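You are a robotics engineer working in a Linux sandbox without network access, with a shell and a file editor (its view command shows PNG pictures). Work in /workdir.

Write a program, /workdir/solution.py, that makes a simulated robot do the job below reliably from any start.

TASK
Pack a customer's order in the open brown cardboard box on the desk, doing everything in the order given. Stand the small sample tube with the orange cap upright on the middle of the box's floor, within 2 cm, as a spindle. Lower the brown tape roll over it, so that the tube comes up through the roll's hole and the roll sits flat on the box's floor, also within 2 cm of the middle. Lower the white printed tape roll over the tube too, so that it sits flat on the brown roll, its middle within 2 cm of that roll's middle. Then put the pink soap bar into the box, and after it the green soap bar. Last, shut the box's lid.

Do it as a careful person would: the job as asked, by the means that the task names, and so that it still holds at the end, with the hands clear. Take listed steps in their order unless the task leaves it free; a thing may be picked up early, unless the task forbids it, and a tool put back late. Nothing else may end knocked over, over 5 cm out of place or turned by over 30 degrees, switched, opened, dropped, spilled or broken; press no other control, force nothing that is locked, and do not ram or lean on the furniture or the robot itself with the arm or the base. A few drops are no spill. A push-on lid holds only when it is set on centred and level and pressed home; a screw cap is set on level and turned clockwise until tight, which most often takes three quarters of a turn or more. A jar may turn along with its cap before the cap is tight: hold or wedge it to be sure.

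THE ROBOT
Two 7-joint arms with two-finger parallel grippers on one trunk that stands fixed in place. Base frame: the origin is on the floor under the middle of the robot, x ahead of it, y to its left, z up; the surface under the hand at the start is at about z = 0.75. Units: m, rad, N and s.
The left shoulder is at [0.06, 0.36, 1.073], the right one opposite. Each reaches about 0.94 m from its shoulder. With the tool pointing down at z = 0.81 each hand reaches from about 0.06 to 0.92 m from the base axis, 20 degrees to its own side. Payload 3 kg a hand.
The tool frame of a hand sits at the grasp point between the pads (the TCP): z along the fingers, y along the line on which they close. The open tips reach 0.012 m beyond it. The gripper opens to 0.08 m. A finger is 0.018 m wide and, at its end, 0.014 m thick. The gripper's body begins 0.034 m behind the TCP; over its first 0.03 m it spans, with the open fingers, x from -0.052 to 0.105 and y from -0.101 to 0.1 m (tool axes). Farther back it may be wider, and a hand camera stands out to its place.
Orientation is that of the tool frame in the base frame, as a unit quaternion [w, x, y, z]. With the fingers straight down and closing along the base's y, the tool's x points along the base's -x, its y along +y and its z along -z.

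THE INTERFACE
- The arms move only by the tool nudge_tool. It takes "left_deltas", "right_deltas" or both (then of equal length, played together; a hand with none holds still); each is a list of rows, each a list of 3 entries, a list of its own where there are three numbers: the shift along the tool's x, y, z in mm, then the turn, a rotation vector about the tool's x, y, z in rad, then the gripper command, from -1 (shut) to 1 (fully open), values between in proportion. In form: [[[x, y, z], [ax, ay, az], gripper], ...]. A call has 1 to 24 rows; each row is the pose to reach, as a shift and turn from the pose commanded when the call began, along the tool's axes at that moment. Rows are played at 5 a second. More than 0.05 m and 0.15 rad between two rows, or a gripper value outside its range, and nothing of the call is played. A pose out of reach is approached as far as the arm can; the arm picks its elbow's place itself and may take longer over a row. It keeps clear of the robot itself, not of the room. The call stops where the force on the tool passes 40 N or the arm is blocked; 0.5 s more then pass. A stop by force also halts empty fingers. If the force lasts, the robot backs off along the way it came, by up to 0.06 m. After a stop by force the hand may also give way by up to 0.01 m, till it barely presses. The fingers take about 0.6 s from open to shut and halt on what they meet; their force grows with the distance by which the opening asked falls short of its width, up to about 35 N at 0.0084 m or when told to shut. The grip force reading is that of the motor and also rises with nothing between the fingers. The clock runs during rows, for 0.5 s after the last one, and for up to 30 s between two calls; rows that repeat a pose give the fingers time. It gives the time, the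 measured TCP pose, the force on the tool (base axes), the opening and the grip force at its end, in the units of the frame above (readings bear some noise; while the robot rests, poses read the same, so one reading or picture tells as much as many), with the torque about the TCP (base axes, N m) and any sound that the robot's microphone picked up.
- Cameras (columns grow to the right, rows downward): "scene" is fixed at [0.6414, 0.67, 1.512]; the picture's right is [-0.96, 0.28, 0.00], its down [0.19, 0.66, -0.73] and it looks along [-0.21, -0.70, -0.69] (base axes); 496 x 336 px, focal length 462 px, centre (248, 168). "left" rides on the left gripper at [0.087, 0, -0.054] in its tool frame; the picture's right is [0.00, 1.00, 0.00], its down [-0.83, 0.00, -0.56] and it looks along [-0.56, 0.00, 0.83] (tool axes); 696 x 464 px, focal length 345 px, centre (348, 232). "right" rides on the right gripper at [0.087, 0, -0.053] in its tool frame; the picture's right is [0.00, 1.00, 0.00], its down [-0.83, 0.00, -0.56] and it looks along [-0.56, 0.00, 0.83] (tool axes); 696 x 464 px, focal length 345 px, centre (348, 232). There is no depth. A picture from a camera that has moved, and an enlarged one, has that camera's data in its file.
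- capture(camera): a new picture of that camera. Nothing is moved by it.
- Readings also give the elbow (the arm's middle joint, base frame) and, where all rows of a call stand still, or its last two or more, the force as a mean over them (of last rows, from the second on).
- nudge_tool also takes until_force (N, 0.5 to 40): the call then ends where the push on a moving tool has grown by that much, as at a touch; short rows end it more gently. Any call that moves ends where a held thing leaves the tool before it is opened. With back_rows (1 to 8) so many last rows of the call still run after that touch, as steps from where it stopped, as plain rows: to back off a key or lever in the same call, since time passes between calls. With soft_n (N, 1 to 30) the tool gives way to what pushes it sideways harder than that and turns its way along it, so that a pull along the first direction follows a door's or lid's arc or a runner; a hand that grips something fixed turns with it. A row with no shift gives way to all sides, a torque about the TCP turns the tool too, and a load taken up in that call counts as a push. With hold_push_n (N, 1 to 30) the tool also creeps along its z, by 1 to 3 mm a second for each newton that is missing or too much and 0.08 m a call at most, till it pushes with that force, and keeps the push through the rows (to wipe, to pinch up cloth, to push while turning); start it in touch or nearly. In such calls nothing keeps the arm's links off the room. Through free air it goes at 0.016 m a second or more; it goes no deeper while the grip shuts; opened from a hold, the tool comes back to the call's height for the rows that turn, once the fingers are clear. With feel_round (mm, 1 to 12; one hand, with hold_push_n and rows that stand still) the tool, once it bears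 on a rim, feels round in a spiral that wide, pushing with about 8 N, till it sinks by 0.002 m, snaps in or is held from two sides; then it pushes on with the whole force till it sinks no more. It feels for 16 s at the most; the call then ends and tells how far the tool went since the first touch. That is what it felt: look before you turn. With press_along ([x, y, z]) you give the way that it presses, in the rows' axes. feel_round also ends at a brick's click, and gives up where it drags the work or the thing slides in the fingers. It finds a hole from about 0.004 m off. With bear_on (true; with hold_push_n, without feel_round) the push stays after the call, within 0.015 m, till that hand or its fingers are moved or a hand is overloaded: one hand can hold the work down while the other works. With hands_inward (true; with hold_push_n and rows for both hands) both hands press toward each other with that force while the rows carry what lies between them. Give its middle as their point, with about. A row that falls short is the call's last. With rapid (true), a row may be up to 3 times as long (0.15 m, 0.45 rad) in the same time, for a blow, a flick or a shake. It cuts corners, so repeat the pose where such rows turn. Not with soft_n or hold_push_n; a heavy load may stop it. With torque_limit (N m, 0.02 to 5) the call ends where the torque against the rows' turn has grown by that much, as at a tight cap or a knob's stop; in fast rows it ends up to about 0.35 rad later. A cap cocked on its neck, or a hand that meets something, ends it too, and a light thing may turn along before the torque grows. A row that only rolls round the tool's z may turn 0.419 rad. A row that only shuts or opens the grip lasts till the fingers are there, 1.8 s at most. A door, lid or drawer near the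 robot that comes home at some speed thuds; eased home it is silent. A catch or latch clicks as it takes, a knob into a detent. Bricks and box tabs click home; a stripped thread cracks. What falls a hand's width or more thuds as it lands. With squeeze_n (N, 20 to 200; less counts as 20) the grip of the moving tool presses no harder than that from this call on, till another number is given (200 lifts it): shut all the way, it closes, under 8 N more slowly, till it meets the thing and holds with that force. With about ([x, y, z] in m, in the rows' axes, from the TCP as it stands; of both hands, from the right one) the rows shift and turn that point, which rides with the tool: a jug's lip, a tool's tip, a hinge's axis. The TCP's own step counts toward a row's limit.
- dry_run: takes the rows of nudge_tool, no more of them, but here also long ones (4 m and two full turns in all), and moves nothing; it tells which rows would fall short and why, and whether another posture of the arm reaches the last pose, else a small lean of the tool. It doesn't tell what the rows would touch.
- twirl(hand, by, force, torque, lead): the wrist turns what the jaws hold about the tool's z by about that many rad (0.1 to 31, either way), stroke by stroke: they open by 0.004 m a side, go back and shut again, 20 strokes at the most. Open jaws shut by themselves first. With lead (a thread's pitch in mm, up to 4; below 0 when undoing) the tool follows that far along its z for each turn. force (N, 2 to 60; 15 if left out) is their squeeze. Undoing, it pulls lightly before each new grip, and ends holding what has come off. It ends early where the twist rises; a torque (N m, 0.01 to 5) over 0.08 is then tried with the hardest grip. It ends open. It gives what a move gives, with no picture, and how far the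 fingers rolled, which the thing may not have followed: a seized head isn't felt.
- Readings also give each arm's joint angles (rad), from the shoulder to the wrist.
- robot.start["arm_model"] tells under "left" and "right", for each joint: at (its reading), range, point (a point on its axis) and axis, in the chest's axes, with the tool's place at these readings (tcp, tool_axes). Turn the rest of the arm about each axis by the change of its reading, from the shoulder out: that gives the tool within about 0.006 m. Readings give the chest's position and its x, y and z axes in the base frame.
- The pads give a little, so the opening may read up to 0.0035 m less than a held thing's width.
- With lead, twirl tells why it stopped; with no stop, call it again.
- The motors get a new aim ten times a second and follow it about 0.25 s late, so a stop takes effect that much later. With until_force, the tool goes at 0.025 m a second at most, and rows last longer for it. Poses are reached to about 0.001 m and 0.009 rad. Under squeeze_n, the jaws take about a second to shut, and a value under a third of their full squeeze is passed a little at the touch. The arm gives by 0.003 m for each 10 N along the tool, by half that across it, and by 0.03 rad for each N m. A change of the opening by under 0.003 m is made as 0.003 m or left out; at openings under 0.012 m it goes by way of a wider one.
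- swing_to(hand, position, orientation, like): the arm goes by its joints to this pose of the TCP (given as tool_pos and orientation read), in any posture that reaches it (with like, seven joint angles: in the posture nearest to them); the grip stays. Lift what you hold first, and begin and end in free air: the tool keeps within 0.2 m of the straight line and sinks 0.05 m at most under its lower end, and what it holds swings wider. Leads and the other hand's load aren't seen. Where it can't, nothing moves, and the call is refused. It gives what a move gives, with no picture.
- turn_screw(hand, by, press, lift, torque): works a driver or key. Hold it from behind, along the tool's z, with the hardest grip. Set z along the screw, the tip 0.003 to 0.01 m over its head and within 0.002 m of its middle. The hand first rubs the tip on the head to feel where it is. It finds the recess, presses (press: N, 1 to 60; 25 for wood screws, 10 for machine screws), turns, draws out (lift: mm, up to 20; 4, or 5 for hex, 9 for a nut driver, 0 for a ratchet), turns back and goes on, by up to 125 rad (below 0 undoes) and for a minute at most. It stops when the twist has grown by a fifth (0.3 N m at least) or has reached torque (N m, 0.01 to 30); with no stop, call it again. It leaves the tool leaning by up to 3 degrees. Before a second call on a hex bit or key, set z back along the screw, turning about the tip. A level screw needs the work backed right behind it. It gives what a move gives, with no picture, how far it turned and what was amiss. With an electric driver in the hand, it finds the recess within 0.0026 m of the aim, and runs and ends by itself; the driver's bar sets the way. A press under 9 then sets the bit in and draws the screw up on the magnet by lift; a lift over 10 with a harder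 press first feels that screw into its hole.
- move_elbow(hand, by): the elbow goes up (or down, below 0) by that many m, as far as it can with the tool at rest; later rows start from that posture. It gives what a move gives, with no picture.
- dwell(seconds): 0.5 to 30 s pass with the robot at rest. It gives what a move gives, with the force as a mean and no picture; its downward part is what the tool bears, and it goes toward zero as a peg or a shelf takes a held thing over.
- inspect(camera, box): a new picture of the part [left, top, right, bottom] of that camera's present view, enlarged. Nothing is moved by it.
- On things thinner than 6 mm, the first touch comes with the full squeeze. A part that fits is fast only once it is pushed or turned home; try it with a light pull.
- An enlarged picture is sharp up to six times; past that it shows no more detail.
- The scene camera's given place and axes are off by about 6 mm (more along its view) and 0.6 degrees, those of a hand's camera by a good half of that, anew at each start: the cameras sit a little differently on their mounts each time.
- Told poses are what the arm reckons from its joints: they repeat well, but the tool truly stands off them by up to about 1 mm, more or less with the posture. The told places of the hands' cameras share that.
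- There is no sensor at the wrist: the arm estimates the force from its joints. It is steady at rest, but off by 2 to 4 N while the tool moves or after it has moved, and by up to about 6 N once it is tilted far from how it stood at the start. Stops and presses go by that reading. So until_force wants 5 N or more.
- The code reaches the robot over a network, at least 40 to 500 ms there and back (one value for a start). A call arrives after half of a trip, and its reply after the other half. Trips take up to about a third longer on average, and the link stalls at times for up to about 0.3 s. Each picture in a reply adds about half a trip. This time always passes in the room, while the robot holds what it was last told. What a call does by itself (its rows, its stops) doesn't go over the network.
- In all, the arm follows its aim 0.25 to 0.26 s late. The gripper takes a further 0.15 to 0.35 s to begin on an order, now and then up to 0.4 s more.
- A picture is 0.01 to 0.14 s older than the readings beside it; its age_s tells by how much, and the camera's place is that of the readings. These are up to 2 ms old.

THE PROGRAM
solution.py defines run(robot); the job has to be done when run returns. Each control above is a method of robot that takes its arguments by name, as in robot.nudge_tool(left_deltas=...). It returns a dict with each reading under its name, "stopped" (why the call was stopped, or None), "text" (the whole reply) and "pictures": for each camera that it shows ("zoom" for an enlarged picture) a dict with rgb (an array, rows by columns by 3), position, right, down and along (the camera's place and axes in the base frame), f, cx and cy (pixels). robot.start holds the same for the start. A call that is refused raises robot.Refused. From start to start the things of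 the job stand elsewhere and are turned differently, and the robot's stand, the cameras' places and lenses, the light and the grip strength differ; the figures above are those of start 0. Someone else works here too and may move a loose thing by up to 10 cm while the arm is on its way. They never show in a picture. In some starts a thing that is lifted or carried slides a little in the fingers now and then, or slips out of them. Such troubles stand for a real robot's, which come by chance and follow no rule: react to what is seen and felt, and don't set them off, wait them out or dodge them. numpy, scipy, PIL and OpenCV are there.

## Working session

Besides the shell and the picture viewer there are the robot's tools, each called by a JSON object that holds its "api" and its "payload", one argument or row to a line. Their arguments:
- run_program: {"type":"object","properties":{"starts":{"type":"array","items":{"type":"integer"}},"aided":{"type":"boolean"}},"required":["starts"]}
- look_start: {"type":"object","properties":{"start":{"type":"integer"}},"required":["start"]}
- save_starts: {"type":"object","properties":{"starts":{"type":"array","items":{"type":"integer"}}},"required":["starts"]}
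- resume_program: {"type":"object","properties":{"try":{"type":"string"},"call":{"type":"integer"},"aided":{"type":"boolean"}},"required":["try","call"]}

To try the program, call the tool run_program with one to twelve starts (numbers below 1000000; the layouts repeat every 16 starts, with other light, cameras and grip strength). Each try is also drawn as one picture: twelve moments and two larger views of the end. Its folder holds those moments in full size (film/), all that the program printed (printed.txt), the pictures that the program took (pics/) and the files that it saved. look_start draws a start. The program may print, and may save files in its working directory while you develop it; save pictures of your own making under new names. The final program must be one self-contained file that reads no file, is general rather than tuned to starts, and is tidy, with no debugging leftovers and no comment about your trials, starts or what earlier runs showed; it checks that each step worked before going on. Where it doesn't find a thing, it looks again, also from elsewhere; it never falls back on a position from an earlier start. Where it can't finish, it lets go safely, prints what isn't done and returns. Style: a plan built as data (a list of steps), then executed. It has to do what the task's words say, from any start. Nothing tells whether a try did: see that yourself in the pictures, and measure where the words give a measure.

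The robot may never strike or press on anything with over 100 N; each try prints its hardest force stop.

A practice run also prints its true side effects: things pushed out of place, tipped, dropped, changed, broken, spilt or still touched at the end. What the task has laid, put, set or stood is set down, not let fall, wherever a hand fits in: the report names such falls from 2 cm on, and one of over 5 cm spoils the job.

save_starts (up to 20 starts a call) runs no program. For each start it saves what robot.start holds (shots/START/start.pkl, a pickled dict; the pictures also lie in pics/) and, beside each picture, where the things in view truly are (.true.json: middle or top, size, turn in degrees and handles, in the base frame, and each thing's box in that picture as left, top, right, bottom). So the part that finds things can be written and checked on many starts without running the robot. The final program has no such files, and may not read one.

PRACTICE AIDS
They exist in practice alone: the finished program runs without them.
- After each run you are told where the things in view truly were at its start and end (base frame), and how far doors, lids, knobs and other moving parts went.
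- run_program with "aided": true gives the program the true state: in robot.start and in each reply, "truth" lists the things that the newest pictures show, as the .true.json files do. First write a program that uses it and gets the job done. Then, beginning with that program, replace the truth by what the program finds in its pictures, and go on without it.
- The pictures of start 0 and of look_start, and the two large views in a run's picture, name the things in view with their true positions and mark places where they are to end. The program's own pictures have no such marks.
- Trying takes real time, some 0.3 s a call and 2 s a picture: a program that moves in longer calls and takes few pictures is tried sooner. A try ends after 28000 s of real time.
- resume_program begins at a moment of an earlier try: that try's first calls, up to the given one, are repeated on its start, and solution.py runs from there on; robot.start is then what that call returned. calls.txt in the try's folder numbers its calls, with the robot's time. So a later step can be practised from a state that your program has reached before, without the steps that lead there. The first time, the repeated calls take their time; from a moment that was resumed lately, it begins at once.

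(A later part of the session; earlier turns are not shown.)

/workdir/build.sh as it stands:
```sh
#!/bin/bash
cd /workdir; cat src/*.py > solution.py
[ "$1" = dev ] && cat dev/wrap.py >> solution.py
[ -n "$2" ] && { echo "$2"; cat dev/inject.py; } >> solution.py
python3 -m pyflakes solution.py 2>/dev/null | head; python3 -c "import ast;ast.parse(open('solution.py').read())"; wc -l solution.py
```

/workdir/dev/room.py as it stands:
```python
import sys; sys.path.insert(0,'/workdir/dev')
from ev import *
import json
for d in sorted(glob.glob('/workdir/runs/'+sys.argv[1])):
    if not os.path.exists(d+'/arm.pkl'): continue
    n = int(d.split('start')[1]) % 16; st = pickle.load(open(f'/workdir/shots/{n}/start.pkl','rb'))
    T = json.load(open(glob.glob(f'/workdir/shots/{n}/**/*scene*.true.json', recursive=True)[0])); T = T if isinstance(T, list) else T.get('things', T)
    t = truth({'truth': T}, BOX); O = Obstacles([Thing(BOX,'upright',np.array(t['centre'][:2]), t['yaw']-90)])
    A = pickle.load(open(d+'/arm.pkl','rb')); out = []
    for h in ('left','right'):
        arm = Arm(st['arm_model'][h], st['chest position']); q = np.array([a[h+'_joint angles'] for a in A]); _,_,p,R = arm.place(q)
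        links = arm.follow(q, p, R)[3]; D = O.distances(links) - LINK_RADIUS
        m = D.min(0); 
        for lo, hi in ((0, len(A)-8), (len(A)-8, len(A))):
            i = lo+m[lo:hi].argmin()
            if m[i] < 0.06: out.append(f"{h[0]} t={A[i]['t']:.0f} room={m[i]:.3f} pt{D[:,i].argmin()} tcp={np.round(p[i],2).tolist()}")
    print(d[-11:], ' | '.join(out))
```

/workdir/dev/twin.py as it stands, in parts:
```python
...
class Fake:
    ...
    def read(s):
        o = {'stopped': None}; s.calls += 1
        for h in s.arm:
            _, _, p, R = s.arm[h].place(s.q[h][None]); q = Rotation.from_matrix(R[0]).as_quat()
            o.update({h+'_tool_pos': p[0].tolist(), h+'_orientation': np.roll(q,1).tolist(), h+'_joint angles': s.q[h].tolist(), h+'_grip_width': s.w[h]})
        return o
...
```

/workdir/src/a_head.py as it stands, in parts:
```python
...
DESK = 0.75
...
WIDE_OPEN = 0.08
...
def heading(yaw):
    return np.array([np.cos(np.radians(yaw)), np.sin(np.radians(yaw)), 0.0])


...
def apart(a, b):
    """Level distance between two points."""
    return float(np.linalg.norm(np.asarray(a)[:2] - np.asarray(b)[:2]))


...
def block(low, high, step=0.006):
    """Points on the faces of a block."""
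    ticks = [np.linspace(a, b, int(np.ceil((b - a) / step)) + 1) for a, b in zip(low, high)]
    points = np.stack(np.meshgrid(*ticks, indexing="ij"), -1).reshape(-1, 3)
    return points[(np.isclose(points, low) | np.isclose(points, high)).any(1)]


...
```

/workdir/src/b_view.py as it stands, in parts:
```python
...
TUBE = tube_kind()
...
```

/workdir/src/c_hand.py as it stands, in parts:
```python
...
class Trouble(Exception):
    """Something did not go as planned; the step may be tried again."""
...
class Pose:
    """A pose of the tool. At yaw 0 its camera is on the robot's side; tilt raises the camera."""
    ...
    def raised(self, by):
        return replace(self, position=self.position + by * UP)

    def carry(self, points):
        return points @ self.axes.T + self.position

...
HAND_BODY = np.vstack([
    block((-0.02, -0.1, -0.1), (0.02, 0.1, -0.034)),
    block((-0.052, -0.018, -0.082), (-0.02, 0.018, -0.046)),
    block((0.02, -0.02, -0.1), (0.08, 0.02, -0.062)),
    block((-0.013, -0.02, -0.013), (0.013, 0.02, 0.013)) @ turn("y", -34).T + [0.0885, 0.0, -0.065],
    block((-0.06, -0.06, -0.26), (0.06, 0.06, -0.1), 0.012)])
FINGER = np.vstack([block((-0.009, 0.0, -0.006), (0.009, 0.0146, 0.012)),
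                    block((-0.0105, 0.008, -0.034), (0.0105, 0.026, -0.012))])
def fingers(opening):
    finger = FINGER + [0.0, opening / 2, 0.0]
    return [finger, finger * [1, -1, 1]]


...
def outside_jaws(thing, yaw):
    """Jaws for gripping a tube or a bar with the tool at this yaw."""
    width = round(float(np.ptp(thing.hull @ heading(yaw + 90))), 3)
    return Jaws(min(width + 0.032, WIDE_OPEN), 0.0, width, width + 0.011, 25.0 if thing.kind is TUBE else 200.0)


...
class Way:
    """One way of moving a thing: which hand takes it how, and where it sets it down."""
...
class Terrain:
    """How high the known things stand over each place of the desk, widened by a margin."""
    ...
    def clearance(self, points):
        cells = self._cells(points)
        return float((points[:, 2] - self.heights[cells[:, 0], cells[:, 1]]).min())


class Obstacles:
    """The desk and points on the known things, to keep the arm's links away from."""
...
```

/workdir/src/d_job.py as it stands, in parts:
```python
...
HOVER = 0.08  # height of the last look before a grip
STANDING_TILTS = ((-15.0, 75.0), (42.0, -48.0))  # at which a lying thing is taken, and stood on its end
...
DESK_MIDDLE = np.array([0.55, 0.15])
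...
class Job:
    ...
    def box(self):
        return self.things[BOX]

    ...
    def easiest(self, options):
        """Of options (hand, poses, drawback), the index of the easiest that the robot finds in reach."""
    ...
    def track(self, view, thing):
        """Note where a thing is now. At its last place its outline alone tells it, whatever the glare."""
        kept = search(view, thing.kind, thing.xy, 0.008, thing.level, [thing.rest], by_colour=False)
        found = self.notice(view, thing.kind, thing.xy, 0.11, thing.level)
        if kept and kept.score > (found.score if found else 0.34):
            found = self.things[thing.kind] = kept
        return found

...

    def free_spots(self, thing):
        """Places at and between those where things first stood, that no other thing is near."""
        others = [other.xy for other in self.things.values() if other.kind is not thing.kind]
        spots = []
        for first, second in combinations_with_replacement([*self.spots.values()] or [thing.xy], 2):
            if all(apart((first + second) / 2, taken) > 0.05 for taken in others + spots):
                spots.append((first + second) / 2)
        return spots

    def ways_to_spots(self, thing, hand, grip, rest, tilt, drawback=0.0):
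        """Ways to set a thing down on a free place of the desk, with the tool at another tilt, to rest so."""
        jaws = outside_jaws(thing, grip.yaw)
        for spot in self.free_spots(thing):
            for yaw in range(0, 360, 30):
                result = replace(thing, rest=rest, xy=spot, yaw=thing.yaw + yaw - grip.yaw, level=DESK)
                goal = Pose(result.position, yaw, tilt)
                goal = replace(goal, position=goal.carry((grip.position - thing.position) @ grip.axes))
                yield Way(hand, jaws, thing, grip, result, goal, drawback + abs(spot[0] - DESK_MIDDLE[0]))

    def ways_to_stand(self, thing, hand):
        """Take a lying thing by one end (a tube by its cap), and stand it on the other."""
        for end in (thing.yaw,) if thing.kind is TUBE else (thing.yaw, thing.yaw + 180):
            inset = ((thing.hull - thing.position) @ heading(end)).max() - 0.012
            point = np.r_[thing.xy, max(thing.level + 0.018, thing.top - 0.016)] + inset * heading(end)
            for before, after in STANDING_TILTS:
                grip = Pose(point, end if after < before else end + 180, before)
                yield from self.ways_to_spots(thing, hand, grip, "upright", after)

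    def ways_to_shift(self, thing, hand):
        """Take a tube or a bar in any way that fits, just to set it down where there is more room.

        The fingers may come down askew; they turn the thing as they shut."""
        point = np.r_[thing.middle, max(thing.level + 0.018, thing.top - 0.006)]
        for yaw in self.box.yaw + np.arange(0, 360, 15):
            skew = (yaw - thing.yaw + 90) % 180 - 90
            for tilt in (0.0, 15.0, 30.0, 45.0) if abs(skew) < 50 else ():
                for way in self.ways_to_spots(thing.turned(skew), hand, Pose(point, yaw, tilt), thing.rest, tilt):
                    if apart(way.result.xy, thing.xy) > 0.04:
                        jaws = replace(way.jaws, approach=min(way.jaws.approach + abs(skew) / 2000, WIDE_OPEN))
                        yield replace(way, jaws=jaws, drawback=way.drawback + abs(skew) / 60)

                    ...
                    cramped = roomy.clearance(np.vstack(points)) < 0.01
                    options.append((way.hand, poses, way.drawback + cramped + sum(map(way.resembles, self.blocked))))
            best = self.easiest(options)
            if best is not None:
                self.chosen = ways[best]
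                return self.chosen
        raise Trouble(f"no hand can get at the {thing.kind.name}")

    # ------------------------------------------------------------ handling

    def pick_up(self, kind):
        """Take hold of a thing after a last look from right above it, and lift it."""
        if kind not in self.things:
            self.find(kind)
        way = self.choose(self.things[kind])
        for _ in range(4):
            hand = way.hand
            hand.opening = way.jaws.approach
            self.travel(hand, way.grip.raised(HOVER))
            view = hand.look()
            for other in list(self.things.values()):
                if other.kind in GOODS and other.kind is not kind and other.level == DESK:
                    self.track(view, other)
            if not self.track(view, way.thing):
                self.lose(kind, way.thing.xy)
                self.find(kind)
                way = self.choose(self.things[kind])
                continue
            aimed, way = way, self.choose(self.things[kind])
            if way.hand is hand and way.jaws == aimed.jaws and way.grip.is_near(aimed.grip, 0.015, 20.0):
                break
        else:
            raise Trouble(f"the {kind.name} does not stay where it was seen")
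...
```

```bash
cd /workdir; python3 - <<'E'
def sub(f, a, b):
    s=open(f).read(); assert s.count(a)==1, (f, a, s.count(a)); open(f,'w').write(s.replace(a,b))
s=open('src/d_job.py').read()
a=s.index('    def free_spots'); b=s.index('    # ------------------------------------------------------------ handling')
s=s[:a]+'''    def free_spots(self, thing):
        """Places at and between those where things first stood, the roomiest first."""
        obstacles = Obstacles(other for other in self.things.values() if other.kind is not thing.kind)
        pairs = combinations_with_replacement([*self.spots.values()] or [thing.xy], 2)
        places = np.array([[*(first + second) / 2, DESK + 0.02] for first, second in pairs])
        spots = []
        for place in places[np.argsort(-obstacles.tree.query(places)[0]), :2]:
            if all(apart(place, spot) > 0.04 for spot in spots):
                spots.append(place)
        return spots

    def ways_to_spots(self, thing, hand, grip, rest, tilt, spots):
        """Ways to set a thing down on the desk, with the tool at another tilt, and to rest so."""
        jaws, lever = outside_jaws(thing, grip.yaw), (grip.position - thing.position) @ grip.axes
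        for spot in spots:
            for yaw in range(0, 360, 30):
                result = replace(thing, rest=rest, xy=spot, yaw=thing.yaw + yaw - grip.yaw, level=DESK)
                goal = Pose(Pose(result.position, yaw, tilt).carry(lever), yaw, tilt)
                yield Way(hand, jaws, thing, grip, result, goal, abs(spot[0] - DESK_MIDDLE[0]))

    def ways_to_stand(self, thing, hand):
        """Take a lying thing by one end (a tube by its cap), and stand it on the other."""
        spots = self.free_spots(thing)[:8]
        for end in (thing.yaw,) if thing.kind is TUBE else (thing.yaw, thing.yaw + 180):
            inset = ((thing.hull - thing.position) @ heading(end)).max() - 0.012
            point = np.r_[thing.xy, max(thing.level + 0.018, thing.top - 0.016)] + inset * heading(end)
            for before, after in STANDING_TILTS:
                grip = Pose(point, end if after < before else end + 180, before)
                yield from self.ways_to_spots(thing, hand, grip, "upright", after, spots)

    def ways_to_shift(self, thing, hand):
        """Take a tube or a bar in any way that fits, just to set it down where there is more room.

        The fingers may come down askew; they turn the thing as they shut."""
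        spots = [spot for spot in self.free_spots(thing) if apart(spot, thing.xy) > 0.04][:2]
        point = np.r_[thing.middle, max(thing.level + 0.018, thing.top - 0.006)]
        for yaw in self.box.yaw + np.arange(0, 360, 15):
            skew = (yaw - thing.yaw + 45) % 90 - 45
            turned = thing.turned(skew)
            jaws = outside_jaws(turned, yaw)
            across = (jaws.holding + FINGER_WIDTH * abs(heading(skew)[1])) / heading(skew)[0]
            jaws = replace(jaws, approach=min(round(across + 0.02, 2), WIDE_OPEN))
            for tilt in (0.0, 15.0, 30.0, 45.0) if across < WIDE_OPEN - 0.008 else ():
                for way in self.ways_to_spots(turned, hand, Pose(point, yaw, tilt), thing.rest, tilt, spots):
                    yield replace(way, jaws=jaws, drawback=way.drawback + abs(skew) / 60)

    def choose(self, thing):
        """The easiest way to move a thing on that is in reach and leaves room round the hand."""
        others = [other for other in self.things.values() if other.kind is not thing.kind]
        roomy, tight = Terrain(others, 0.02, 0.0), Terrain(others, 0.004, 0.0)
        for family in (self.ways_to_box if thing.rest == "upright" else self.ways_to_stand, self.ways_to_shift):
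            ways, options = [], []
            for way in (way for hand in self.hands for way in family(thing, hand)):
                shape = np.vstack([HAND_BODY, *fingers(way.jaws.approach)])
                points = way.grip.carry(shape)
                if tight.clearance(points) < 0.001:
                    continue
                poses = [way.grip.raised(HOVER), way.grip, way.goal.raised(HOVER), way.goal]
                if way.result.level == DESK:
                    on_top = Pose(np.r_[way.result.xy, way.result.top], way.goal.yaw)
                    points = np.vstack([points, way.goal.carry(shape), on_top.carry(shape), way.result.hull])
                    poses += [on_top.raised(HOVER)]
                if tight.clearance(points) >= 0.001:
                    cramped = roomy.clearance(points) < 0.01
                    ways.append(way)
                    options.append((way.hand, poses, way.drawback + cramped + sum(map(way.resembles, self.blocked))))
            best = self.easiest(options)
            if best is not None:
                self.chosen = ways[best]
                return self.chosen
        raise Trouble(f"no hand can get at the {thing.kind.name}")

'''+s[b:]
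open('src/d_job.py','w').write(s)
sub('src/d_job.py', """            if not self.track(view, way.thing):
""", """            if not self.track(view, self.things[kind]):
""")
sub('src/c_hand.py', "FINGER = np.vstack([block((-0.009, 0.0, -0.006), (0.009, 0.0146, 0.012)),", "FINGER_WIDTH = 0.018\nFINGER = np.vstack([block((-FINGER_WIDTH / 2, 0.0, -0.006), (FINGER_WIDTH / 2, 0.0146, 0.012)),")
E
./build.sh dev; (timeout 540 python3 dev/twin.py 37 47 49 57 77 79 94 43 0-4 > /tmp/t1.txt 2>&1 &) ; timeout 540 python3 dev/twin.py 4-16 > /tmp/t2.txt 2>&1; sleep 60; cat /tmp/t1.txt /tmp/t2.txt | sed -e "s/'hand.*el/el/; s/[{}']//g; s/15\/15//g" | cut -c1-330
```

```text
1341 solution.py
37 done 0  room: (0.3, 7), j3: (0.505, 26), nimble: (0.071, 26), spare: (0.579, 26), el 0 sw 0 rows 178 cpu 5 Trouble with stand the tube on the middle of the boxs floor: no hand can get at the tube.
47 done 6 tL tR-15/75 tL bL wL pL42/-48 pL0/0 gL-15/75 gL0/0 room: (0.03, 110), j3: (0.763, 36), nimble: (0.024, 110), spare: (0.237, 86), el 5 sw 0 rows 776 cpu 21
49 done 6 tL tR-15/75 tL bL wL pL-15/75 pL0/0 gL-15/75 gL0/0 room: (0.021, 121), j3: (0.718, 20), nimble: (0.026, 121), spare: (0.099, 22), el 5 sw 0 rows 899 cpu 16
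57 done 6 tR45/45 tL-15/75 tL bL wL pL42/-48 pL0/0 gL-15/75 gL0/0 room: (0.018, 112), j3: (0.71, 127), nimble: (0.031, 112), spare: (0.125, 88), el 2 sw 0 rows 820 cpu 13
77 done 6 tL0/0 tL42/-48 tL bL wL pL-15/75 pL0/0 gL-15/75 gL0/0 room: (0.02, 18), j3: (0.87, 84), nimble: (0.024, 109), spare: (0.166, 90), el 8 sw 0 rows 745 cpu 18
79 done 6 tL0/0 tL-15/75 tL bL wL pL42/-48 pL0/0 gL-15/75 gL0/0 room: (0.05, 111), j3: (0.725, 120), nimble: (0.032, 114), spare: (0.259, 90), el 7 sw 0 rows 732 cpu 18
94 done 6 tL tL42/-48 tL bL wL pL-15/75 pL0/0 gL-15/75 gL0/0 room: (0.03, 110), j3: (0.808, 85), nimble: (0.025, 110), spare: (0.166, 91), el 7 sw 0 rows 738 cpu 14
43 done 6 tL bL wL pL42/-48 pL0/0 gL-15/75 gR0/0 room: (0.034, 64), j3: (0.796, 74), nimble: (0.032, 93), spare: (0.036, 73), el 5 sw 0 rows 721 cpu 13
0 done 6 tL bL wL pL-15/75 pL0/0 gL-15/75 gL0/0 room: (0.025, 85), j3: (0.687, 59), nimble: (0.025, 85), spare: (0.165, 65), el 2 sw 0 rows 633 cpu 9
1 done 6 tL bL wL pL-15/75 pL0/0 gL-15/75 gL0/0 room: (0.024, 81), j3: (0.71, 57), nimble: (0.025, 81), spare: (0.415, 81), el 1 sw 0 rows 600 cpu 9
2 done 6 tL bL wL pL-15/75 pL0/0 gL-15/75 gL0/0 room: (0.024, 81), j3: (0.61, 96), nimble: (0.025, 81), spare: (0.415, 81), el 1 sw 0 rows 619 cpu 9
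3 done 6 tL bL wL pL-15/75 pL0/0 gL-15/75 gR0/0 room: (0.039, 61), j3: (0.739, 60), nimble: (0.036, 96), spare: (0.072, 66), el 2 sw 0 rows 663 cpu 10
4 done 6 tL bL wL pL-15/75 pL0/0 gL42/-48 gL0/0 room: (0.025, 87), j3: (0.769, 61), nimble: (0.043, 86), spare: (0.111, 67), el 2 sw 0 rows 681 cpu 10
5 done 6 tL bL wL pL-15/75 pL0/0 gL-15/75 gL0/0 room: (0.025, 88), j3: (0.633, 67), nimble: (0.042, 88), spare: (0.131, 66), el 4 sw 0 rows 662 cpu 10
6 done 6 tL bL wL pL42/-48 pL0/0 gL-15/75 gL0/0 room: (0.026, 83), j3: (0.741, 53), nimble: (0.025, 83), spare: (0.236, 60), el 1 sw 0 rows 658 cpu 10
7 done 6 tL bL wL pL-15/75 pL0/0 gR-15/75 gR0/0 room: (0.033, 60), j3: (0.662, 67), nimble: (0.041, 85), spare: (0.043, 65), el 2 sw 0 rows 680 cpu 10
8 done 6 tL bL wL pL-15/75 pL0/0 gL-15/75 gL0/0 room: (0.032, 84), j3: (0.759, 91), nimble: (0.024, 84), spare: (0.17, 65), el 4 sw 0 rows 651 cpu 11
9 done 6 tL bL wL pL42/-48 pL0/0 gL-15/75 gL0/0 room: (0.018, 90), j3: (0.699, 105), nimble: (0.031, 90), spare: (0.056, 68), el 4 sw 0 rows 664 cpu 10
10 done 6 tL bL wL pL-15/75 pL0/0 gL-15/75 gL0/0 room: (0.025, 84), j3: (0.591, 60), nimble: (0.025, 84), spare: (0.415, 84), el 1 sw 0 rows 632 cpu 9
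11 done 6 tL bL wL pL42/-48 pL0/0 gL-15/75 gL0/0 room: (0.021, 84), j3: (0.709, 99), nimble: (0.026, 84), spare: (0.213, 61), el 1 sw 0 rows 647 cpu 10
12 done 6 tL bL wL pL-15/75 pL0/0 gL-15/75 gL0/0 room: (0.027, 86), j3: (0.969, 60), nimble: (0.025, 86), spare: (0.167, 66), el 2 sw 0 rows 672 cpu 9
13 done 6 tL bL wL pL-15/75 pL0/0 gL-15/75 gL0/0 room: (0.026, 86), j3: (0.745, 60), nimble: (0.025, 86), spare: (0.171, 66), el 3 sw 0 rows 668 cpu 9
14 done 6 tL bL wL pL-15/75 pL0/0 gL-15/75 gL0/0 room: (0.023, 80), j3: (0.636, 95), nimble: (0.026, 80), spare: (0.396, 79), el 1 sw 0 rows 596 cpu 9
15 done 6 tL bL wL pL42/-48 pL0/0 gL-15/75 gL0/0 room: (0.022, 84), j3: (0.681, 99), nimble: (0.026, 84), spare: (0.239, 61), el 1 sw 0 rows 636 cpu 9
```

```bash
cd /workdir; ./build.sh dev '_DROP, _SHARE, _STEPS = ["tube"], (0.1, 1.0), 1'
```

```text
1366 solution.py
```

{"api": "run_program", "payload": {
  "starts": [56,57,58,59,60,61,62,63],
  "aided": true
}}

```text
start 56: the program ran to its end; ended at 77 s after 31 calls; force stops 0; side effects: test tube was dropped, not set down; emulsion sample tube was let fall 9 cm into its place; picture: runs/017_start56/film.png
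truly, at the start (base frame, m): emulsion sample tube middle [0.556, 0.038, 0.788], turned -133.0 degrees; brown tape roll middle [0.522, -0.078, 0.774], turned 51.0 degrees; printed tape roll middle [0.517, 0.299, 0.774], turned -66.0 degrees; unstamped soap bar middle [0.687, 0.123, 0.762], turned -78.0 degrees; toner box middle [0.288, -0.098, 0.806], turned 92.0 degrees; unstamped soap bar middle [0.677, -0.073, 0.762], turned -45.0 degrees; toner box lid middle [0.157, -0.102, 0.94], turned to 120.0 degrees (shut 0.0, open 130.0)
truly, at the end (base frame, m): emulsion sample tube middle [0.288, -0.096, 0.791], turned -72.0 degrees; brown tape roll middle [0.522, -0.078, 0.774], turned 51.0 degrees; printed tape roll middle [0.517, 0.299, 0.774], turned -66.0 degrees; unstamped soap bar middle [0.687, 0.123, 0.762], turned -78.0 degrees; toner box middle [0.288, -0.098, 0.806], turned 92.0 degrees; unstamped soap bar middle [0.677, -0.073, 0.762], turned -45.0 degrees; toner box lid middle [0.157, -0.102, 0.94], turned to 120.0 degrees (shut 0.0, open 130.0); large white wrapping sheet middle [0.622, 0.455, 0.75], its own corners [[0.766, 0.07, 0.75], [0.836, 0.806, 0.75], [0.478, 0.841, 0.751], [0.407, 0.104, 0.75]], 100% lying open
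truly, parts that move: toner box lid turns from 0 (shut) to 130 (open) degrees: 120 at the start, 120 to 120 on the way, 120 at the end
Dropping the tube at row 17 of 20
Trouble with 'stand the tube on the middle of the box's floor': the tube slipped out of the fingers.
END done=1 t=77 cpu=23

start 57: the program ran to its end; ended at 202 s after 93 calls; force stops 0; side effects: none; picture: runs/017_start57/film.png
truly, at the start (base frame, m): emulsion sample tube middle [0.454, -0.057, 0.788], turned 136.0 degrees; brown tape roll middle [0.572, -0.04, 0.774], turned 7.0 degrees; printed tape roll middle [0.548, 0.325, 0.774], turned -7.0 degrees; unstamped soap bar middle [0.546, 0.145, 0.762], turned 160.0 degrees; toner box middle [0.311, -0.102, 0.806], turned 87.0 degrees; unstamped soap bar middle [0.729, -0.089, 0.762], turned 126.0 degrees; toner box lid middle [0.18, -0.095, 0.94], turned to 120.0 degrees (shut 0.0, open 130.0)
truly, at the end (base frame, m): emulsion sample tube middle [0.282, -0.094, 0.791], turned -107.0 degrees; brown tape roll middle [0.572, -0.04, 0.774], turned 7.0 degrees; printed tape roll middle [0.548, 0.325, 0.774], turned -7.0 degrees; unstamped soap bar middle [0.546, 0.145, 0.762], turned 160.0 degrees; toner box middle [0.281, -0.096, 0.806], turned 88.0 degrees; unstamped soap bar middle [0.729, -0.089, 0.762], turned 126.0 degrees; toner box lid middle [0.149, -0.091, 0.94], turned to 120.1 degrees (shut 0.0, open 130.0)
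truly, parts that move: toner box lid turns from 0 (shut) to 130 (open) degrees: 120 at the start, 120 to 120.1 on the way, 120.1 at the end
Dropping the tube at row 6 of 16
Trouble with 'stand the tube on the middle of the box's floor': the tube slipped out of the fingers.
END done=1 t=202 cpu=55

start 58: the program ran to its end; ended at 165 s after 75 calls; force stops 0; side effects: none; picture: runs/017_start58/film.png
truly, at the start (base frame, m): emulsion sample tube middle [0.549, 0.054, 0.788], turned 18.0 degrees; toner box top [0.288, -0.098, 0.754], turned 92.0 degrees; brown tape roll middle [0.579, -0.085, 0.774], turned 83.0 degrees; printed tape roll middle [0.523, 0.264, 0.774], turned -93.0 degrees; unstamped soap bar middle [0.661, 0.113, 0.762], turned -166.0 degrees; toner box middle [0.288, -0.098, 0.806], turned 92.0 degrees; unstamped soap bar middle [0.706, -0.026, 0.762], turned -140.0 degrees; toner box lid middle [0.157, -0.102, 0.94], turned to 120.0 degrees (shut 0.0, open 130.0)
truly, at the end (base frame, m): emulsion sample tube middle [0.289, -0.098, 0.791], turned 179.0 degrees; toner box top [0.288, -0.098, 0.754], turned 92.0 degrees; brown tape roll middle [0.579, -0.085, 0.774], turned 83.0 degrees; printed tape roll middle [0.523, 0.264, 0.774], turned -93.0 degrees; unstamped soap bar middle [0.661, 0.113, 0.762], turned -166.0 degrees; toner box middle [0.288, -0.098, 0.806], turned 92.0 degrees; unstamped soap bar middle [0.706, -0.026, 0.762], turned -140.0 degrees; toner box lid middle [0.157, -0.102, 0.94], turned to 120.0 degrees (shut 0.0, open 130.0); large white wrapping sheet middle [0.622, 0.455, 0.75], its own corners [[0.766, 0.069, 0.75], [0.837, 0.806, 0.75], [0.478, 0.841, 0.751], [0.407, 0.104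, 0.75]], 100% lying open
truly, parts that move: toner box lid turns from 0 (shut) to 130 (open) degrees: 120 at the start, 120 to 120 on the way, 120 at the end; top desk pedestal drawer slides from 0 (shut) to 425 (open) mm: 0 at the start, 0 to 0 on the way, 0 at the end
Dropping the tube at row 5 of 20
Trouble with 'stand the tube on the middle of the box's floor': the tube slipped out of the fingers.
END done=1 t=165 cpu=48

start 59: the program ran to its end; ended at 183 s after 88 calls; force stops 0; side effects: none; picture: runs/017_start59/film.png
truly, at the start (base frame, m): emulsion sample tube middle [0.605, 0.055, 0.788], turned -41.0 degrees; brown tape roll middle [0.479, -0.029, 0.774], turned -78.0 degrees; printed tape roll middle [0.518, 0.288, 0.774], turned -8.0 degrees; unstamped soap bar middle [0.566, 0.175, 0.762], turned -11.0 degrees; toner box middle [0.288, -0.098, 0.806], turned 92.0 degrees; unstamped soap bar middle [0.677, -0.094, 0.762], turned -62.0 degrees; toner box lid middle [0.157, -0.102, 0.94], turned to 120.0 degrees (shut 0.0, open 130.0); wrapping paper offcut middle [0.6, -0.012, 0.75], its own corners [[0.741, -0.111, 0.75], [0.757, 0.059, 0.75], [0.459, 0.087, 0.75], [0.443, -0.082, 0.75]], 100% lying open
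truly, at the end (base frame, m): emulsion sample tube middle [0.29, -0.098, 0.791], turned 64.0 degrees; brown tape roll middle [0.483, -0.033, 0.774], turned -78.0 degrees; printed tape roll middle [0.518, 0.288, 0.774], turned -8.0 degrees; unstamped soap bar middle [0.566, 0.175, 0.762], turned -11.0 degrees; toner box middle [0.288, -0.098, 0.806], turned 92.0 degrees; unstamped soap bar middle [0.677, -0.094, 0.762], turned -62.0 degrees; toner box lid middle [0.157, -0.102, 0.94], turned to 120.1 degrees (shut 0.0, open 130.0)
truly, parts that move: toner box lid turns from 0 (shut) to 130 (open) degrees: 120 at the start, 120 to 120.1 on the way, 120.1 at the end
Dropping the tube at row 5 of 20
Trouble with 'stand the tube on the middle of the box's floor': the tube slipped out of the fingers.
END done=1 t=183 cpu=66

start 60: the program ran to its end; ended at 239 s after 110 calls; force stops 0; side effects: none; picture: runs/017_start60/film.png
truly, at the start (base frame, m): emulsion sample tube middle [0.507, 0.07, 0.788], turned 86.0 degrees; brown tape roll middle [0.577, -0.088, 0.774], turned -54.0 degrees; printed tape roll middle [0.507, 0.193, 0.774], turned -157.0 degrees; unstamped soap bar middle [0.725, 0.078, 0.762], turned -30.0 degrees; toner box middle [0.288, -0.098, 0.806], turned 92.0 degrees; unstamped soap bar middle [0.75, -0.038, 0.762], turned 172.0 degrees; toner box lid middle [0.157, -0.102, 0.94], turned to 120.0 degrees (shut 0.0, open 130.0)
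truly, at the end (base frame, m): emulsion sample tube middle [0.288, -0.098, 0.791], turned 16.0 degrees; brown tape roll middle [0.577, -0.088, 0.774], turned -54.0 degrees; printed tape roll middle [0.507, 0.193, 0.774], turned -157.0 degrees; unstamped soap bar middle [0.725, 0.078, 0.762], turned -30.0 degrees; toner box middle [0.288, -0.098, 0.806], turned 92.0 degrees; unstamped soap bar middle [0.75, -0.038, 0.762], turned 172.0 degrees; toner box lid middle [0.157, -0.102, 0.94], turned to 120.0 degrees (shut 0.0, open 130.0); large white wrapping sheet middle [0.622, 0.455, 0.75], its own corners [[0.766, 0.07, 0.75], [0.836, 0.806, 0.75], [0.478, 0.841, 0.751], [0.407, 0.104, 0.75]], 100% lying open
truly, parts that move: toner box lid turns from 0 (shut) to 130 (open) degrees: 120 at the start, 120 to 120 on the way, 120 at the end; middle desk pedestal drawer slides from 0 (shut) to 425 (open) mm: 0 at the start, 0 to 0 on the way, 0 at the end
Dropping the tube at row 7 of 19
Trouble with 'stand the tube on the middle of the box's floor': the tube slipped out of the fingers.
END done=1 t=238 cpu=68

start 61: the program ran to its end; ended at 85 s after 32 calls; force stops 0; side effects: test tube was dropped, not set down; emulsion sample tube was let fall 9 cm into its place; picture: runs/017_start61/film.png
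truly, at the start (base frame, m): emulsion sample tube middle [0.564, -0.073, 0.788], turned -74.0 degrees; toner box top [0.288, -0.098, 0.754], turned 92.0 degrees; brown tape roll middle [0.462, -0.064, 0.774], turned -11.0 degrees; printed tape roll middle [0.513, 0.242, 0.774], turned -27.0 degrees; unstamped soap bar middle [0.733, 0.144, 0.762], turned 179.0 degrees; toner box middle [0.288, -0.098, 0.806], turned 92.0 degrees; unstamped soap bar middle [0.684, -0.032, 0.762], turned -28.0 degrees; toner box lid middle [0.157, -0.102, 0.94], turned to 120.0 degrees (shut 0.0, open 130.0)
truly, at the end (base frame, m): emulsion sample tube middle [0.297, -0.095, 0.791], turned -44.0 degrees; toner box top [0.288, -0.098, 0.754], turned 92.0 degrees; brown tape roll middle [0.462, -0.064, 0.774], turned -11.0 degrees; printed tape roll middle [0.513, 0.242, 0.774], turned -27.0 degrees; unstamped soap bar middle [0.733, 0.144, 0.762], turned 179.0 degrees; toner box middle [0.288, -0.098, 0.806], turned 92.0 degrees; unstamped soap bar middle [0.684, -0.032, 0.762], turned -28.0 degrees; toner box lid middle [0.157, -0.102, 0.94], turned to 120.0 degrees (shut 0.0, open 130.0); large white wrapping sheet middle [0.622, 0.455, 0.75], its own corners [[0.766, 0.069, 0.75], [0.837, 0.806, 0.75], [0.478, 0.84, 0.751], [0.407, 0.104, 0.75]], 100% lying open
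truly, parts that move: toner box lid turns from 0 (shut) to 130 (open) degrees: 120 at the start, 120 to 120 on the way, 120 at the end; top desk pedestal drawer slides from 0 (shut) to 425 (open) mm: 0 at the start, 0 to 0 on the way, 0 at the end
Dropping the tube at row 13 of 19
Trouble with 'stand the tube on the middle of the box's floor': the tube slipped out of the fingers.
END done=1 t=84 cpu=28

start 62: the program ran to its end; ended at 183 s after 79 calls; force stops 0; side effects: test tube tipped; test tube was dropped, not set down; emulsion sample tube was let fall 7 cm into its place; picture: runs/017_start62/film.png
truly, at the start (base frame, m): emulsion sample tube middle [0.542, 0.029, 0.788], turned -58.0 degrees; brown tape roll middle [0.549, -0.093, 0.774], turned -166.0 degrees; printed tape roll middle [0.542, 0.258, 0.774], turned 91.0 degrees; unstamped soap bar middle [0.714, 0.076, 0.762], turned -141.0 degrees; toner box middle [0.288, -0.098, 0.806], turned 92.0 degrees; unstamped soap bar middle [0.711, -0.094, 0.762], turned 124.0 degrees; toner box lid middle [0.157, -0.102, 0.94], turned to 120.0 degrees (shut 0.0, open 130.0)
truly, at the end (base frame, m): emulsion sample tube middle [0.447, -0.053, 0.764], turned -16.0 degrees; toner box top [0.288, -0.098, 0.754], turned 92.0 degrees; brown tape roll middle [0.549, -0.093, 0.774], turned -166.0 degrees; printed tape roll middle [0.542, 0.258, 0.774], turned 91.0 degrees; unstamped soap bar middle [0.714, 0.076, 0.762], turned -141.0 degrees; toner box middle [0.288, -0.098, 0.806], turned 92.0 degrees; unstamped soap bar middle [0.711, -0.094, 0.762], turned 124.0 degrees; toner box lid middle [0.157, -0.102, 0.94], turned to 120.0 degrees (shut 0.0, open 130.0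); large white wrapping sheet middle [0.622, 0.455, 0.75], its own corners [[0.766, 0.07, 0.75], [0.836, 0.806, 0.75], [0.478, 0.841, 0.751], [0.407, 0.104, 0.75]], 100% lying open
truly, parts that move: toner box lid turns from 0 (shut) to 130 (open) degrees: 120 at the start, 120 to 120 on the way, 120 at the end
Dropping the tube at row 3 of 20
Trouble with 'stand the tube on the middle of the box's floor': the tube slipped out of the fingers.
Trouble with 'stand the tube on the middle of the box's floor': no hand can get at the tube.
Trouble with 'stand the tube on the middle of the box's floor': no hand can get at the tube.
Trouble with 'stand the tube on the middle of the box's floor': no hand can get at the tube.
Trouble with 'stand the tube on the middle of the box's floor': no hand can get at the tube.
Trouble with 'stand the tube on the middle of the box's floor': no hand can get at the tube.
Trouble with 'stand the tube on the middle of the box's floor': no hand can get at the tube.
Trouble with 'stand the tube on the middle of the box's floor': no hand can get at the tube.
Not done: stand the tube on the middle of the box's floor.
END done=0 t=183 cpu=108

start 63: the program ran to its end; ended at 123 s after 56 calls; force stops 0; side effects: none; picture: runs/017_start63/film.png
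truly, at the start (base frame, m): emulsion sample tube middle [0.641, -0.068, 0.788], turned 138.0 degrees; brown tape roll middle [0.474, -0.08, 0.774], turned -47.0 degrees; printed tape roll middle [0.528, 0.37, 0.774], turned 97.0 degrees; unstamped soap bar middle [0.536, 0.193, 0.762], turned -141.0 degrees; toner box middle [0.288, -0.098, 0.806], turned 92.0 degrees; unstamped soap bar middle [0.715, -0.032, 0.762], turned 96.0 degrees; toner box lid middle [0.157, -0.102, 0.94], turned to 120.0 degrees (shut 0.0, open 130.0)
truly, at the end (base frame, m): emulsion sample tube middle [0.288, -0.098, 0.791], turned 123.0 degrees; brown tape roll middle [0.474, -0.08, 0.774], turned -47.0 degrees; printed tape roll middle [0.528, 0.37, 0.774], turned 97.0 degrees; unstamped soap bar middle [0.536, 0.193, 0.762], turned -141.0 degrees; toner box middle [0.288, -0.098, 0.806], turned 92.0 degrees; unstamped soap bar middle [0.715, -0.032, 0.762], turned 96.0 degrees; toner box lid middle [0.157, -0.102, 0.94], turned to 120.0 degrees (shut 0.0, open 130.0); large white wrapping sheet middle [0.622, 0.455, 0.75], its own corners [[0.766, 0.069, 0.75], [0.837, 0.806, 0.75], [0.478, 0.841, 0.751], [0.407, 0.104, 0.75]], 100% lying open
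truly, parts that move: toner box lid turns from 0 (shut) to 130 (open) degrees: 120 at the start, 120 to 120 on the way, 120 at the end
Dropping the tube at row 2 of 20
Trouble with 'stand the tube on the middle of the box's floor': the tube slipped out of the fingers.
END done=1 t=123 cpu=44
```

```bash
cd /workdir; for s in 57 62; do echo == $s; grep -v "r=0.008\|r=0.420" runs/017_start$s/log.txt | sed -n '/Dropping/,$p' | cut -c1-170 | head -60; done; python3 dev/room.py '017_*'
```

```text
== 57
Dropping the tube at row 6 of 16
Trouble with 'stand the tube on the middle of the box's floor': the tube slipped out of the fingers.
    [56] l [ 0.3398 -0.0916  0.8944] w=0.0404 F=[0.0, 1.4, -0.7]  
    v5 box upr r=0.130 s=0.67 [ 0.282 -0.095] yaw -2 err [0.9 1. ] z [0.75, 0.863] tilt 0
    v6 box upr r=0.130 s=0.65 [ 0.282 -0.095] yaw -2 err [0.7 1.2] z [0.75, 0.863] tilt 0
    v6 tube upr r=0.140 s=0.27 [0.302 0.001] yaw 0 err [-134.8   82.2] z [0.743, 0.785] tilt 89
    v7 box upr r=0.130 s=0.69 [ 0.282 -0.095] yaw -2 err [1.1 1.4] z [0.75, 0.863] tilt 0
    v7 tube upr r=0.140 s=0.22 [0.231 0.008] yaw 0 err [-206.    88.6] z [0.743, 0.785] tilt 89
    v8 tube lyi r=0.250 s=0.45 [ 0.465 -0.08 ] yaw -1 err [27.8  1. ] z [0.743, 0.785] tilt 89
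  [84] way tube left grip [ 0.443 -0.08   0.773] 178/0 -> [0.662 0.119 0.773] 0/0 cpu 1.8
    v9 tube lyi r=0.110 s=0.50 [ 0.466 -0.081] yaw -1 err [28.7 -0.3] z [0.743, 0.785] tilt 89
    [104] move_elbow [0.55, 0.449, 0.302, 2.098, -0.223, 0.62, -2.162] [0.224, 0.2299, 1.3239] None
  [104] way tube left grip [ 0.444 -0.081  0.773] 178/0 -> [0.662 0.119 0.773] 0/0 cpu 1.3
    [112] l [ 0.4438 -0.0807  0.7729] w=0.0255 F=[-1.6, -0.7, -1.0]  
    [112] l [ 0.4438 -0.0807  0.7729] w=0.0255 F=[-1.6, -0.9, -1.1]  
    [125] l [0.662  0.1186 0.7729] w=0.0255 F=[-0.7, -1.7, 0.9] stopped in row 7 (left hand): the force on th 
    [126] l [0.6619 0.1186 0.7729] w=0.0394 F=[-0.7, -1.6, 0.4]  
  [129] way tube left grip [0.643 0.119 0.768] 0/-15 -> [0.563 0.055 0.813] 30/75 cpu 0.3
    v10 green lyi r=0.110 s=0.38 [ 0.727 -0.085] yaw 127 err [-1.8  3.9] z [0.75, 0.774] tilt 0
    v10 tube lyi r=0.110 s=0.37 [0.641 0.119] yaw 181 err [-28.3  -0. ] z [0.743, 0.785] tilt 89
  [131] way tube left grip [0.644 0.119 0.768] 1/-15 -> [0.563 0.055 0.813] 30/75 cpu 0.3
    [140] l [0.6446 0.1195 0.7681] w=0.0274 F=[-2.1, 0.8, -2.1]  
    [141] l [0.6447 0.1195 0.7681] w=0.0274 F=[-1.9, 0.7, -2.1]  
    [150] l [0.564  0.0552 0.8125] w=0.0274 F=[-1.2, 0.8, -1.6] stopped in row 7 (left hand): the force on th 
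    [152] l [0.564  0.0551 0.8124] w=0.0394 F=[-1.1, 1.0, -1.8]  
  [154] way tube left grip [0.56  0.053 0.815] 88/15 -> [ 0.282 -0.095  0.819] -2/15 cpu 0.2
    v11 brown upr r=0.110 s=0.82 [ 0.572 -0.04 ] yaw 0 err [0.2 0.1] z [0.75, 0.798] tilt 0
    v11 pink  lyi r=0.110 s=0.60 [0.545 0.144] yaw 161 err [-1.4 -0.9] z [0.75, 0.774] tilt 0
    v11 tube upr r=0.110 s=0.70 [0.561 0.052] yaw 0 err [ 0.1 -0.4] z [0.75, 0.825] tilt 0
  [158] way tube left grip [0.561 0.052 0.815] 88/15 -> [ 0.282 -0.095  0.819] -2/15 cpu 0.2
    [168] l [0.5612 0.0514 0.8152] w=0.0281 F=[-1.0, -0.5, -0.4]  
    [169] l [0.5612 0.0514 0.8153] w=0.0281 F=[-0.8, -0.5, -0.2]  
    [176] l [ 0.2818 -0.095   0.973 ] w=0.0281 F=[-0.6, -0.9, -0.8]  
    v12 box upr r=0.110 s=0.63 [ 0.281 -0.095] yaw -2 err [-0.1  0.9] z [0.75, 0.863] tilt 0
    [186] l [ 0.2819 -0.0944  0.8188] w=0.0281 F=[-0.2, -0.9, 1.5] stopped in row 6 (left hand): the force on th 
    [188] l [ 0.2819 -0.0944  0.8188] w=0.04 F=[-0.4, -1.2, 1.2]  
    v13 box upr r=0.130 s=0.72 [ 0.282 -0.095] yaw -2 err [1.  1.1] z [0.75, 0.863] tilt 0
    v13 tube upr r=0.140 s=0.85 [ 0.283 -0.093] yaw 0 err [0.8 1. ] z [0.754, 0.829] tilt 0
Done: stand the tube on the middle of the box's floor.
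== 62
Dropping the tube at row 3 of 20
Trouble with 'stand the tube on the middle of the box's floor': the tube slipped out of the fingers.
    [50] l [ 0.4258 -0.0279  0.8891] w=0.0402 F=[-0.9, -0.1, 1.3]  
    v5 box upr r=0.130 s=0.66 [ 0.287 -0.097] yaw 2 err [-0.6  0.9] z [0.75, 0.863] tilt 0
    v5 tube upr r=0.140 s=0.22 [ 0.228 -0.049] yaw 0 err [-218.7    4.2] z [0.746, 0.782] tilt 89
    v6 box upr r=0.130 s=0.63 [ 0.287 -0.097] yaw 2 err [-0.8  1.1] z [0.75, 0.863] tilt 0
    v6 tube upr r=0.140 s=0.22 [ 0.379 -0.199] yaw 0 err [ -68.4 -146.2] z [0.746, 0.782] tilt 89
    v7 tube lyi r=0.250 s=0.46 [ 0.438 -0.082] yaw 254 err [ -9.4 -28.6] z [0.746, 0.782] tilt 89
Trouble with 'stand the tube on the middle of the box's floor': no hand can get at the tube.
    v8 box upr r=0.130 s=0.67 [ 0.287 -0.097] yaw 2 err [-0.6  0.9] z [0.75, 0.863] tilt 0
    v8 tube upr r=0.140 s=0.24 [0.208 0.015] yaw 0 err [-239.4   67.9] z [0.746, 0.782] tilt 89
    v9 box upr r=0.130 s=0.67 [ 0.287 -0.097] yaw 2 err [-0.7  1. ] z [0.75, 0.863] tilt 0
    v9 tube upr r=0.140 s=0.23 [0.208 0.013] yaw 0 err [-239.4   66.4] z [0.746, 0.782] tilt 89
Trouble with 'stand the tube on the middle of the box's floor': no hand can get at the tube.
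    v10 box upr r=0.130 s=0.67 [ 0.287 -0.097] yaw 2 err [-0.7  0.9] z [0.75, 0.863] tilt 0
    v10 tube upr r=0.140 s=0.22 [ 0.227 -0.004] yaw 0 err [-220.3   49.3] z [0.746, 0.782] tilt 89
    v11 box upr r=0.130 s=0.62 [ 0.287 -0.097] yaw 2 err [-1.1  1. ] z [0.75, 0.863] tilt 0
    v11 tube upr r=0.140 s=0.25 [0.23  0.001] yaw 0 err [-217.3   54.3] z [0.746, 0.782] tilt 89
Trouble with 'stand the tube on the middle of the box's floor': no hand can get at the tube.
    v12 box upr r=0.130 s=0.65 [ 0.287 -0.097] yaw 2 err [-0.8  1. ] z [0.75, 0.863] tilt 0
    v12 tube upr r=0.140 s=0.23 [ 0.226 -0.004] yaw 0 err [-221.3   49.5] z [0.746, 0.782] tilt 89
    v13 box upr r=0.130 s=0.57 [ 0.287 -0.097] yaw 2 err [-1.3  0.7] z [0.75, 0.863] tilt 0
    v13 tube upr r=0.140 s=0.23 [0.227 0.001] yaw 0 err [-219.7   53.6] z [0.746, 0.782] tilt 89
Trouble with 'stand the tube on the middle of the box's floor': no hand can get at the tube.
    v14 box upr r=0.130 s=0.63 [ 0.287 -0.097] yaw 2 err [-0.9  1. ] z [0.75, 0.863] tilt 0
    v14 tube upr r=0.140 s=0.23 [ 0.234 -0.003] yaw 0 err [-212.8   49.6] z [0.746, 0.782] tilt 89
    v15 box upr r=0.130 s=0.63 [ 0.287 -0.097] yaw 2 err [-1.  1.] z [0.75, 0.863] tilt 0
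    v15 tube upr r=0.140 s=0.24 [0.23  0.001] yaw 0 err [-217.3   54. ] z [0.746, 0.782] tilt 89
Trouble with 'stand the tube on the middle of the box's floor': no hand can get at the tube.
    v16 box upr r=0.130 s=0.66 [ 0.287 -0.097] yaw 2 err [-1.  1.] z [0.75, 0.863] tilt 0
    v16 tube upr r=0.140 s=0.23 [ 0.226 -0.003] yaw 0 err [-221.1   49.7] z [0.746, 0.782] tilt 89
    v17 box upr r=0.130 s=0.68 [ 0.287 -0.097] yaw 2 err [-0.6  0.8] z [0.75, 0.863] tilt 0
    v17 tube upr r=0.140 s=0.23 [0.225 0.001] yaw 0 err [-222.1   53.6] z [0.746, 0.782] tilt 89
Trouble with 'stand the tube on the middle of the box's floor': no hand can get at the tube.
    v18 box upr r=0.130 s=0.66 [ 0.287 -0.097] yaw 2 err [-0.7  0.9] z [0.75, 0.863] tilt 0
    v18 tube upr r=0.140 s=0.23 [0.222 0.028] yaw 0 err [-225.1   81.3] z [0.746, 0.782] tilt 89
    v19 box upr r=0.130 s=0.65 [ 0.287 -0.097] yaw 2 err [-0.8  1.2] z [0.75, 0.863] tilt 0
    v19 tube upr r=0.140 s=0.23 [ 0.234 -0.185] yaw 0 err [-213.3 -131.9] z [0.746, 0.782] tilt 89
Trouble with 'stand the tube on the middle of the box's floor': no hand can get at the tube.
    v20 box upr r=0.130 s=0.65 [ 0.287 -0.097] yaw 2 err [-0.7  0.8] z [0.75, 0.863] tilt 0
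    v20 tube upr r=0.140 s=0.23 [ 0.23  -0.003] yaw 0 err [-216.9   50. ] z [0.746, 0.782] tilt 89
    v21 box upr r=0.130 s=0.63 [ 0.287 -0.097] yaw 2 err [-1.  1.] z [0.75, 0.863] tilt 0
    v21 tube upr r=0.140 s=0.25 [0.234 0.001] yaw 0 err [-212.6   54.2] z [0.746, 0.782] tilt 89
Not done: stand the tube on the middle of the box's floor.
017_start56 
017_start57 l t=112 room=0.056 pt10 tcp=[0.44, -0.08, 0.77] | l t=186 room=0.031 pt17 tcp=[0.28, -0.09, 0.82]
017_start58 l t=150 room=0.057 pt17 tcp=[0.29, -0.1, 0.82]
017_start59 l t=148 room=0.009 pt17 tcp=[0.3, -0.08, 0.82] | l t=168 room=0.060 pt17 tcp=[0.29, -0.1, 0.82]
017_start60 l t=112 room=0.023 pt17 tcp=[0.5, -0.03, 0.77] | l t=224 room=0.056 pt17 tcp=[0.29, -0.1, 0.82]
017_start61 
017_start62 
017_start63 l t=108 room=0.057 pt17 tcp=[0.29, -0.1, 0.82]
```

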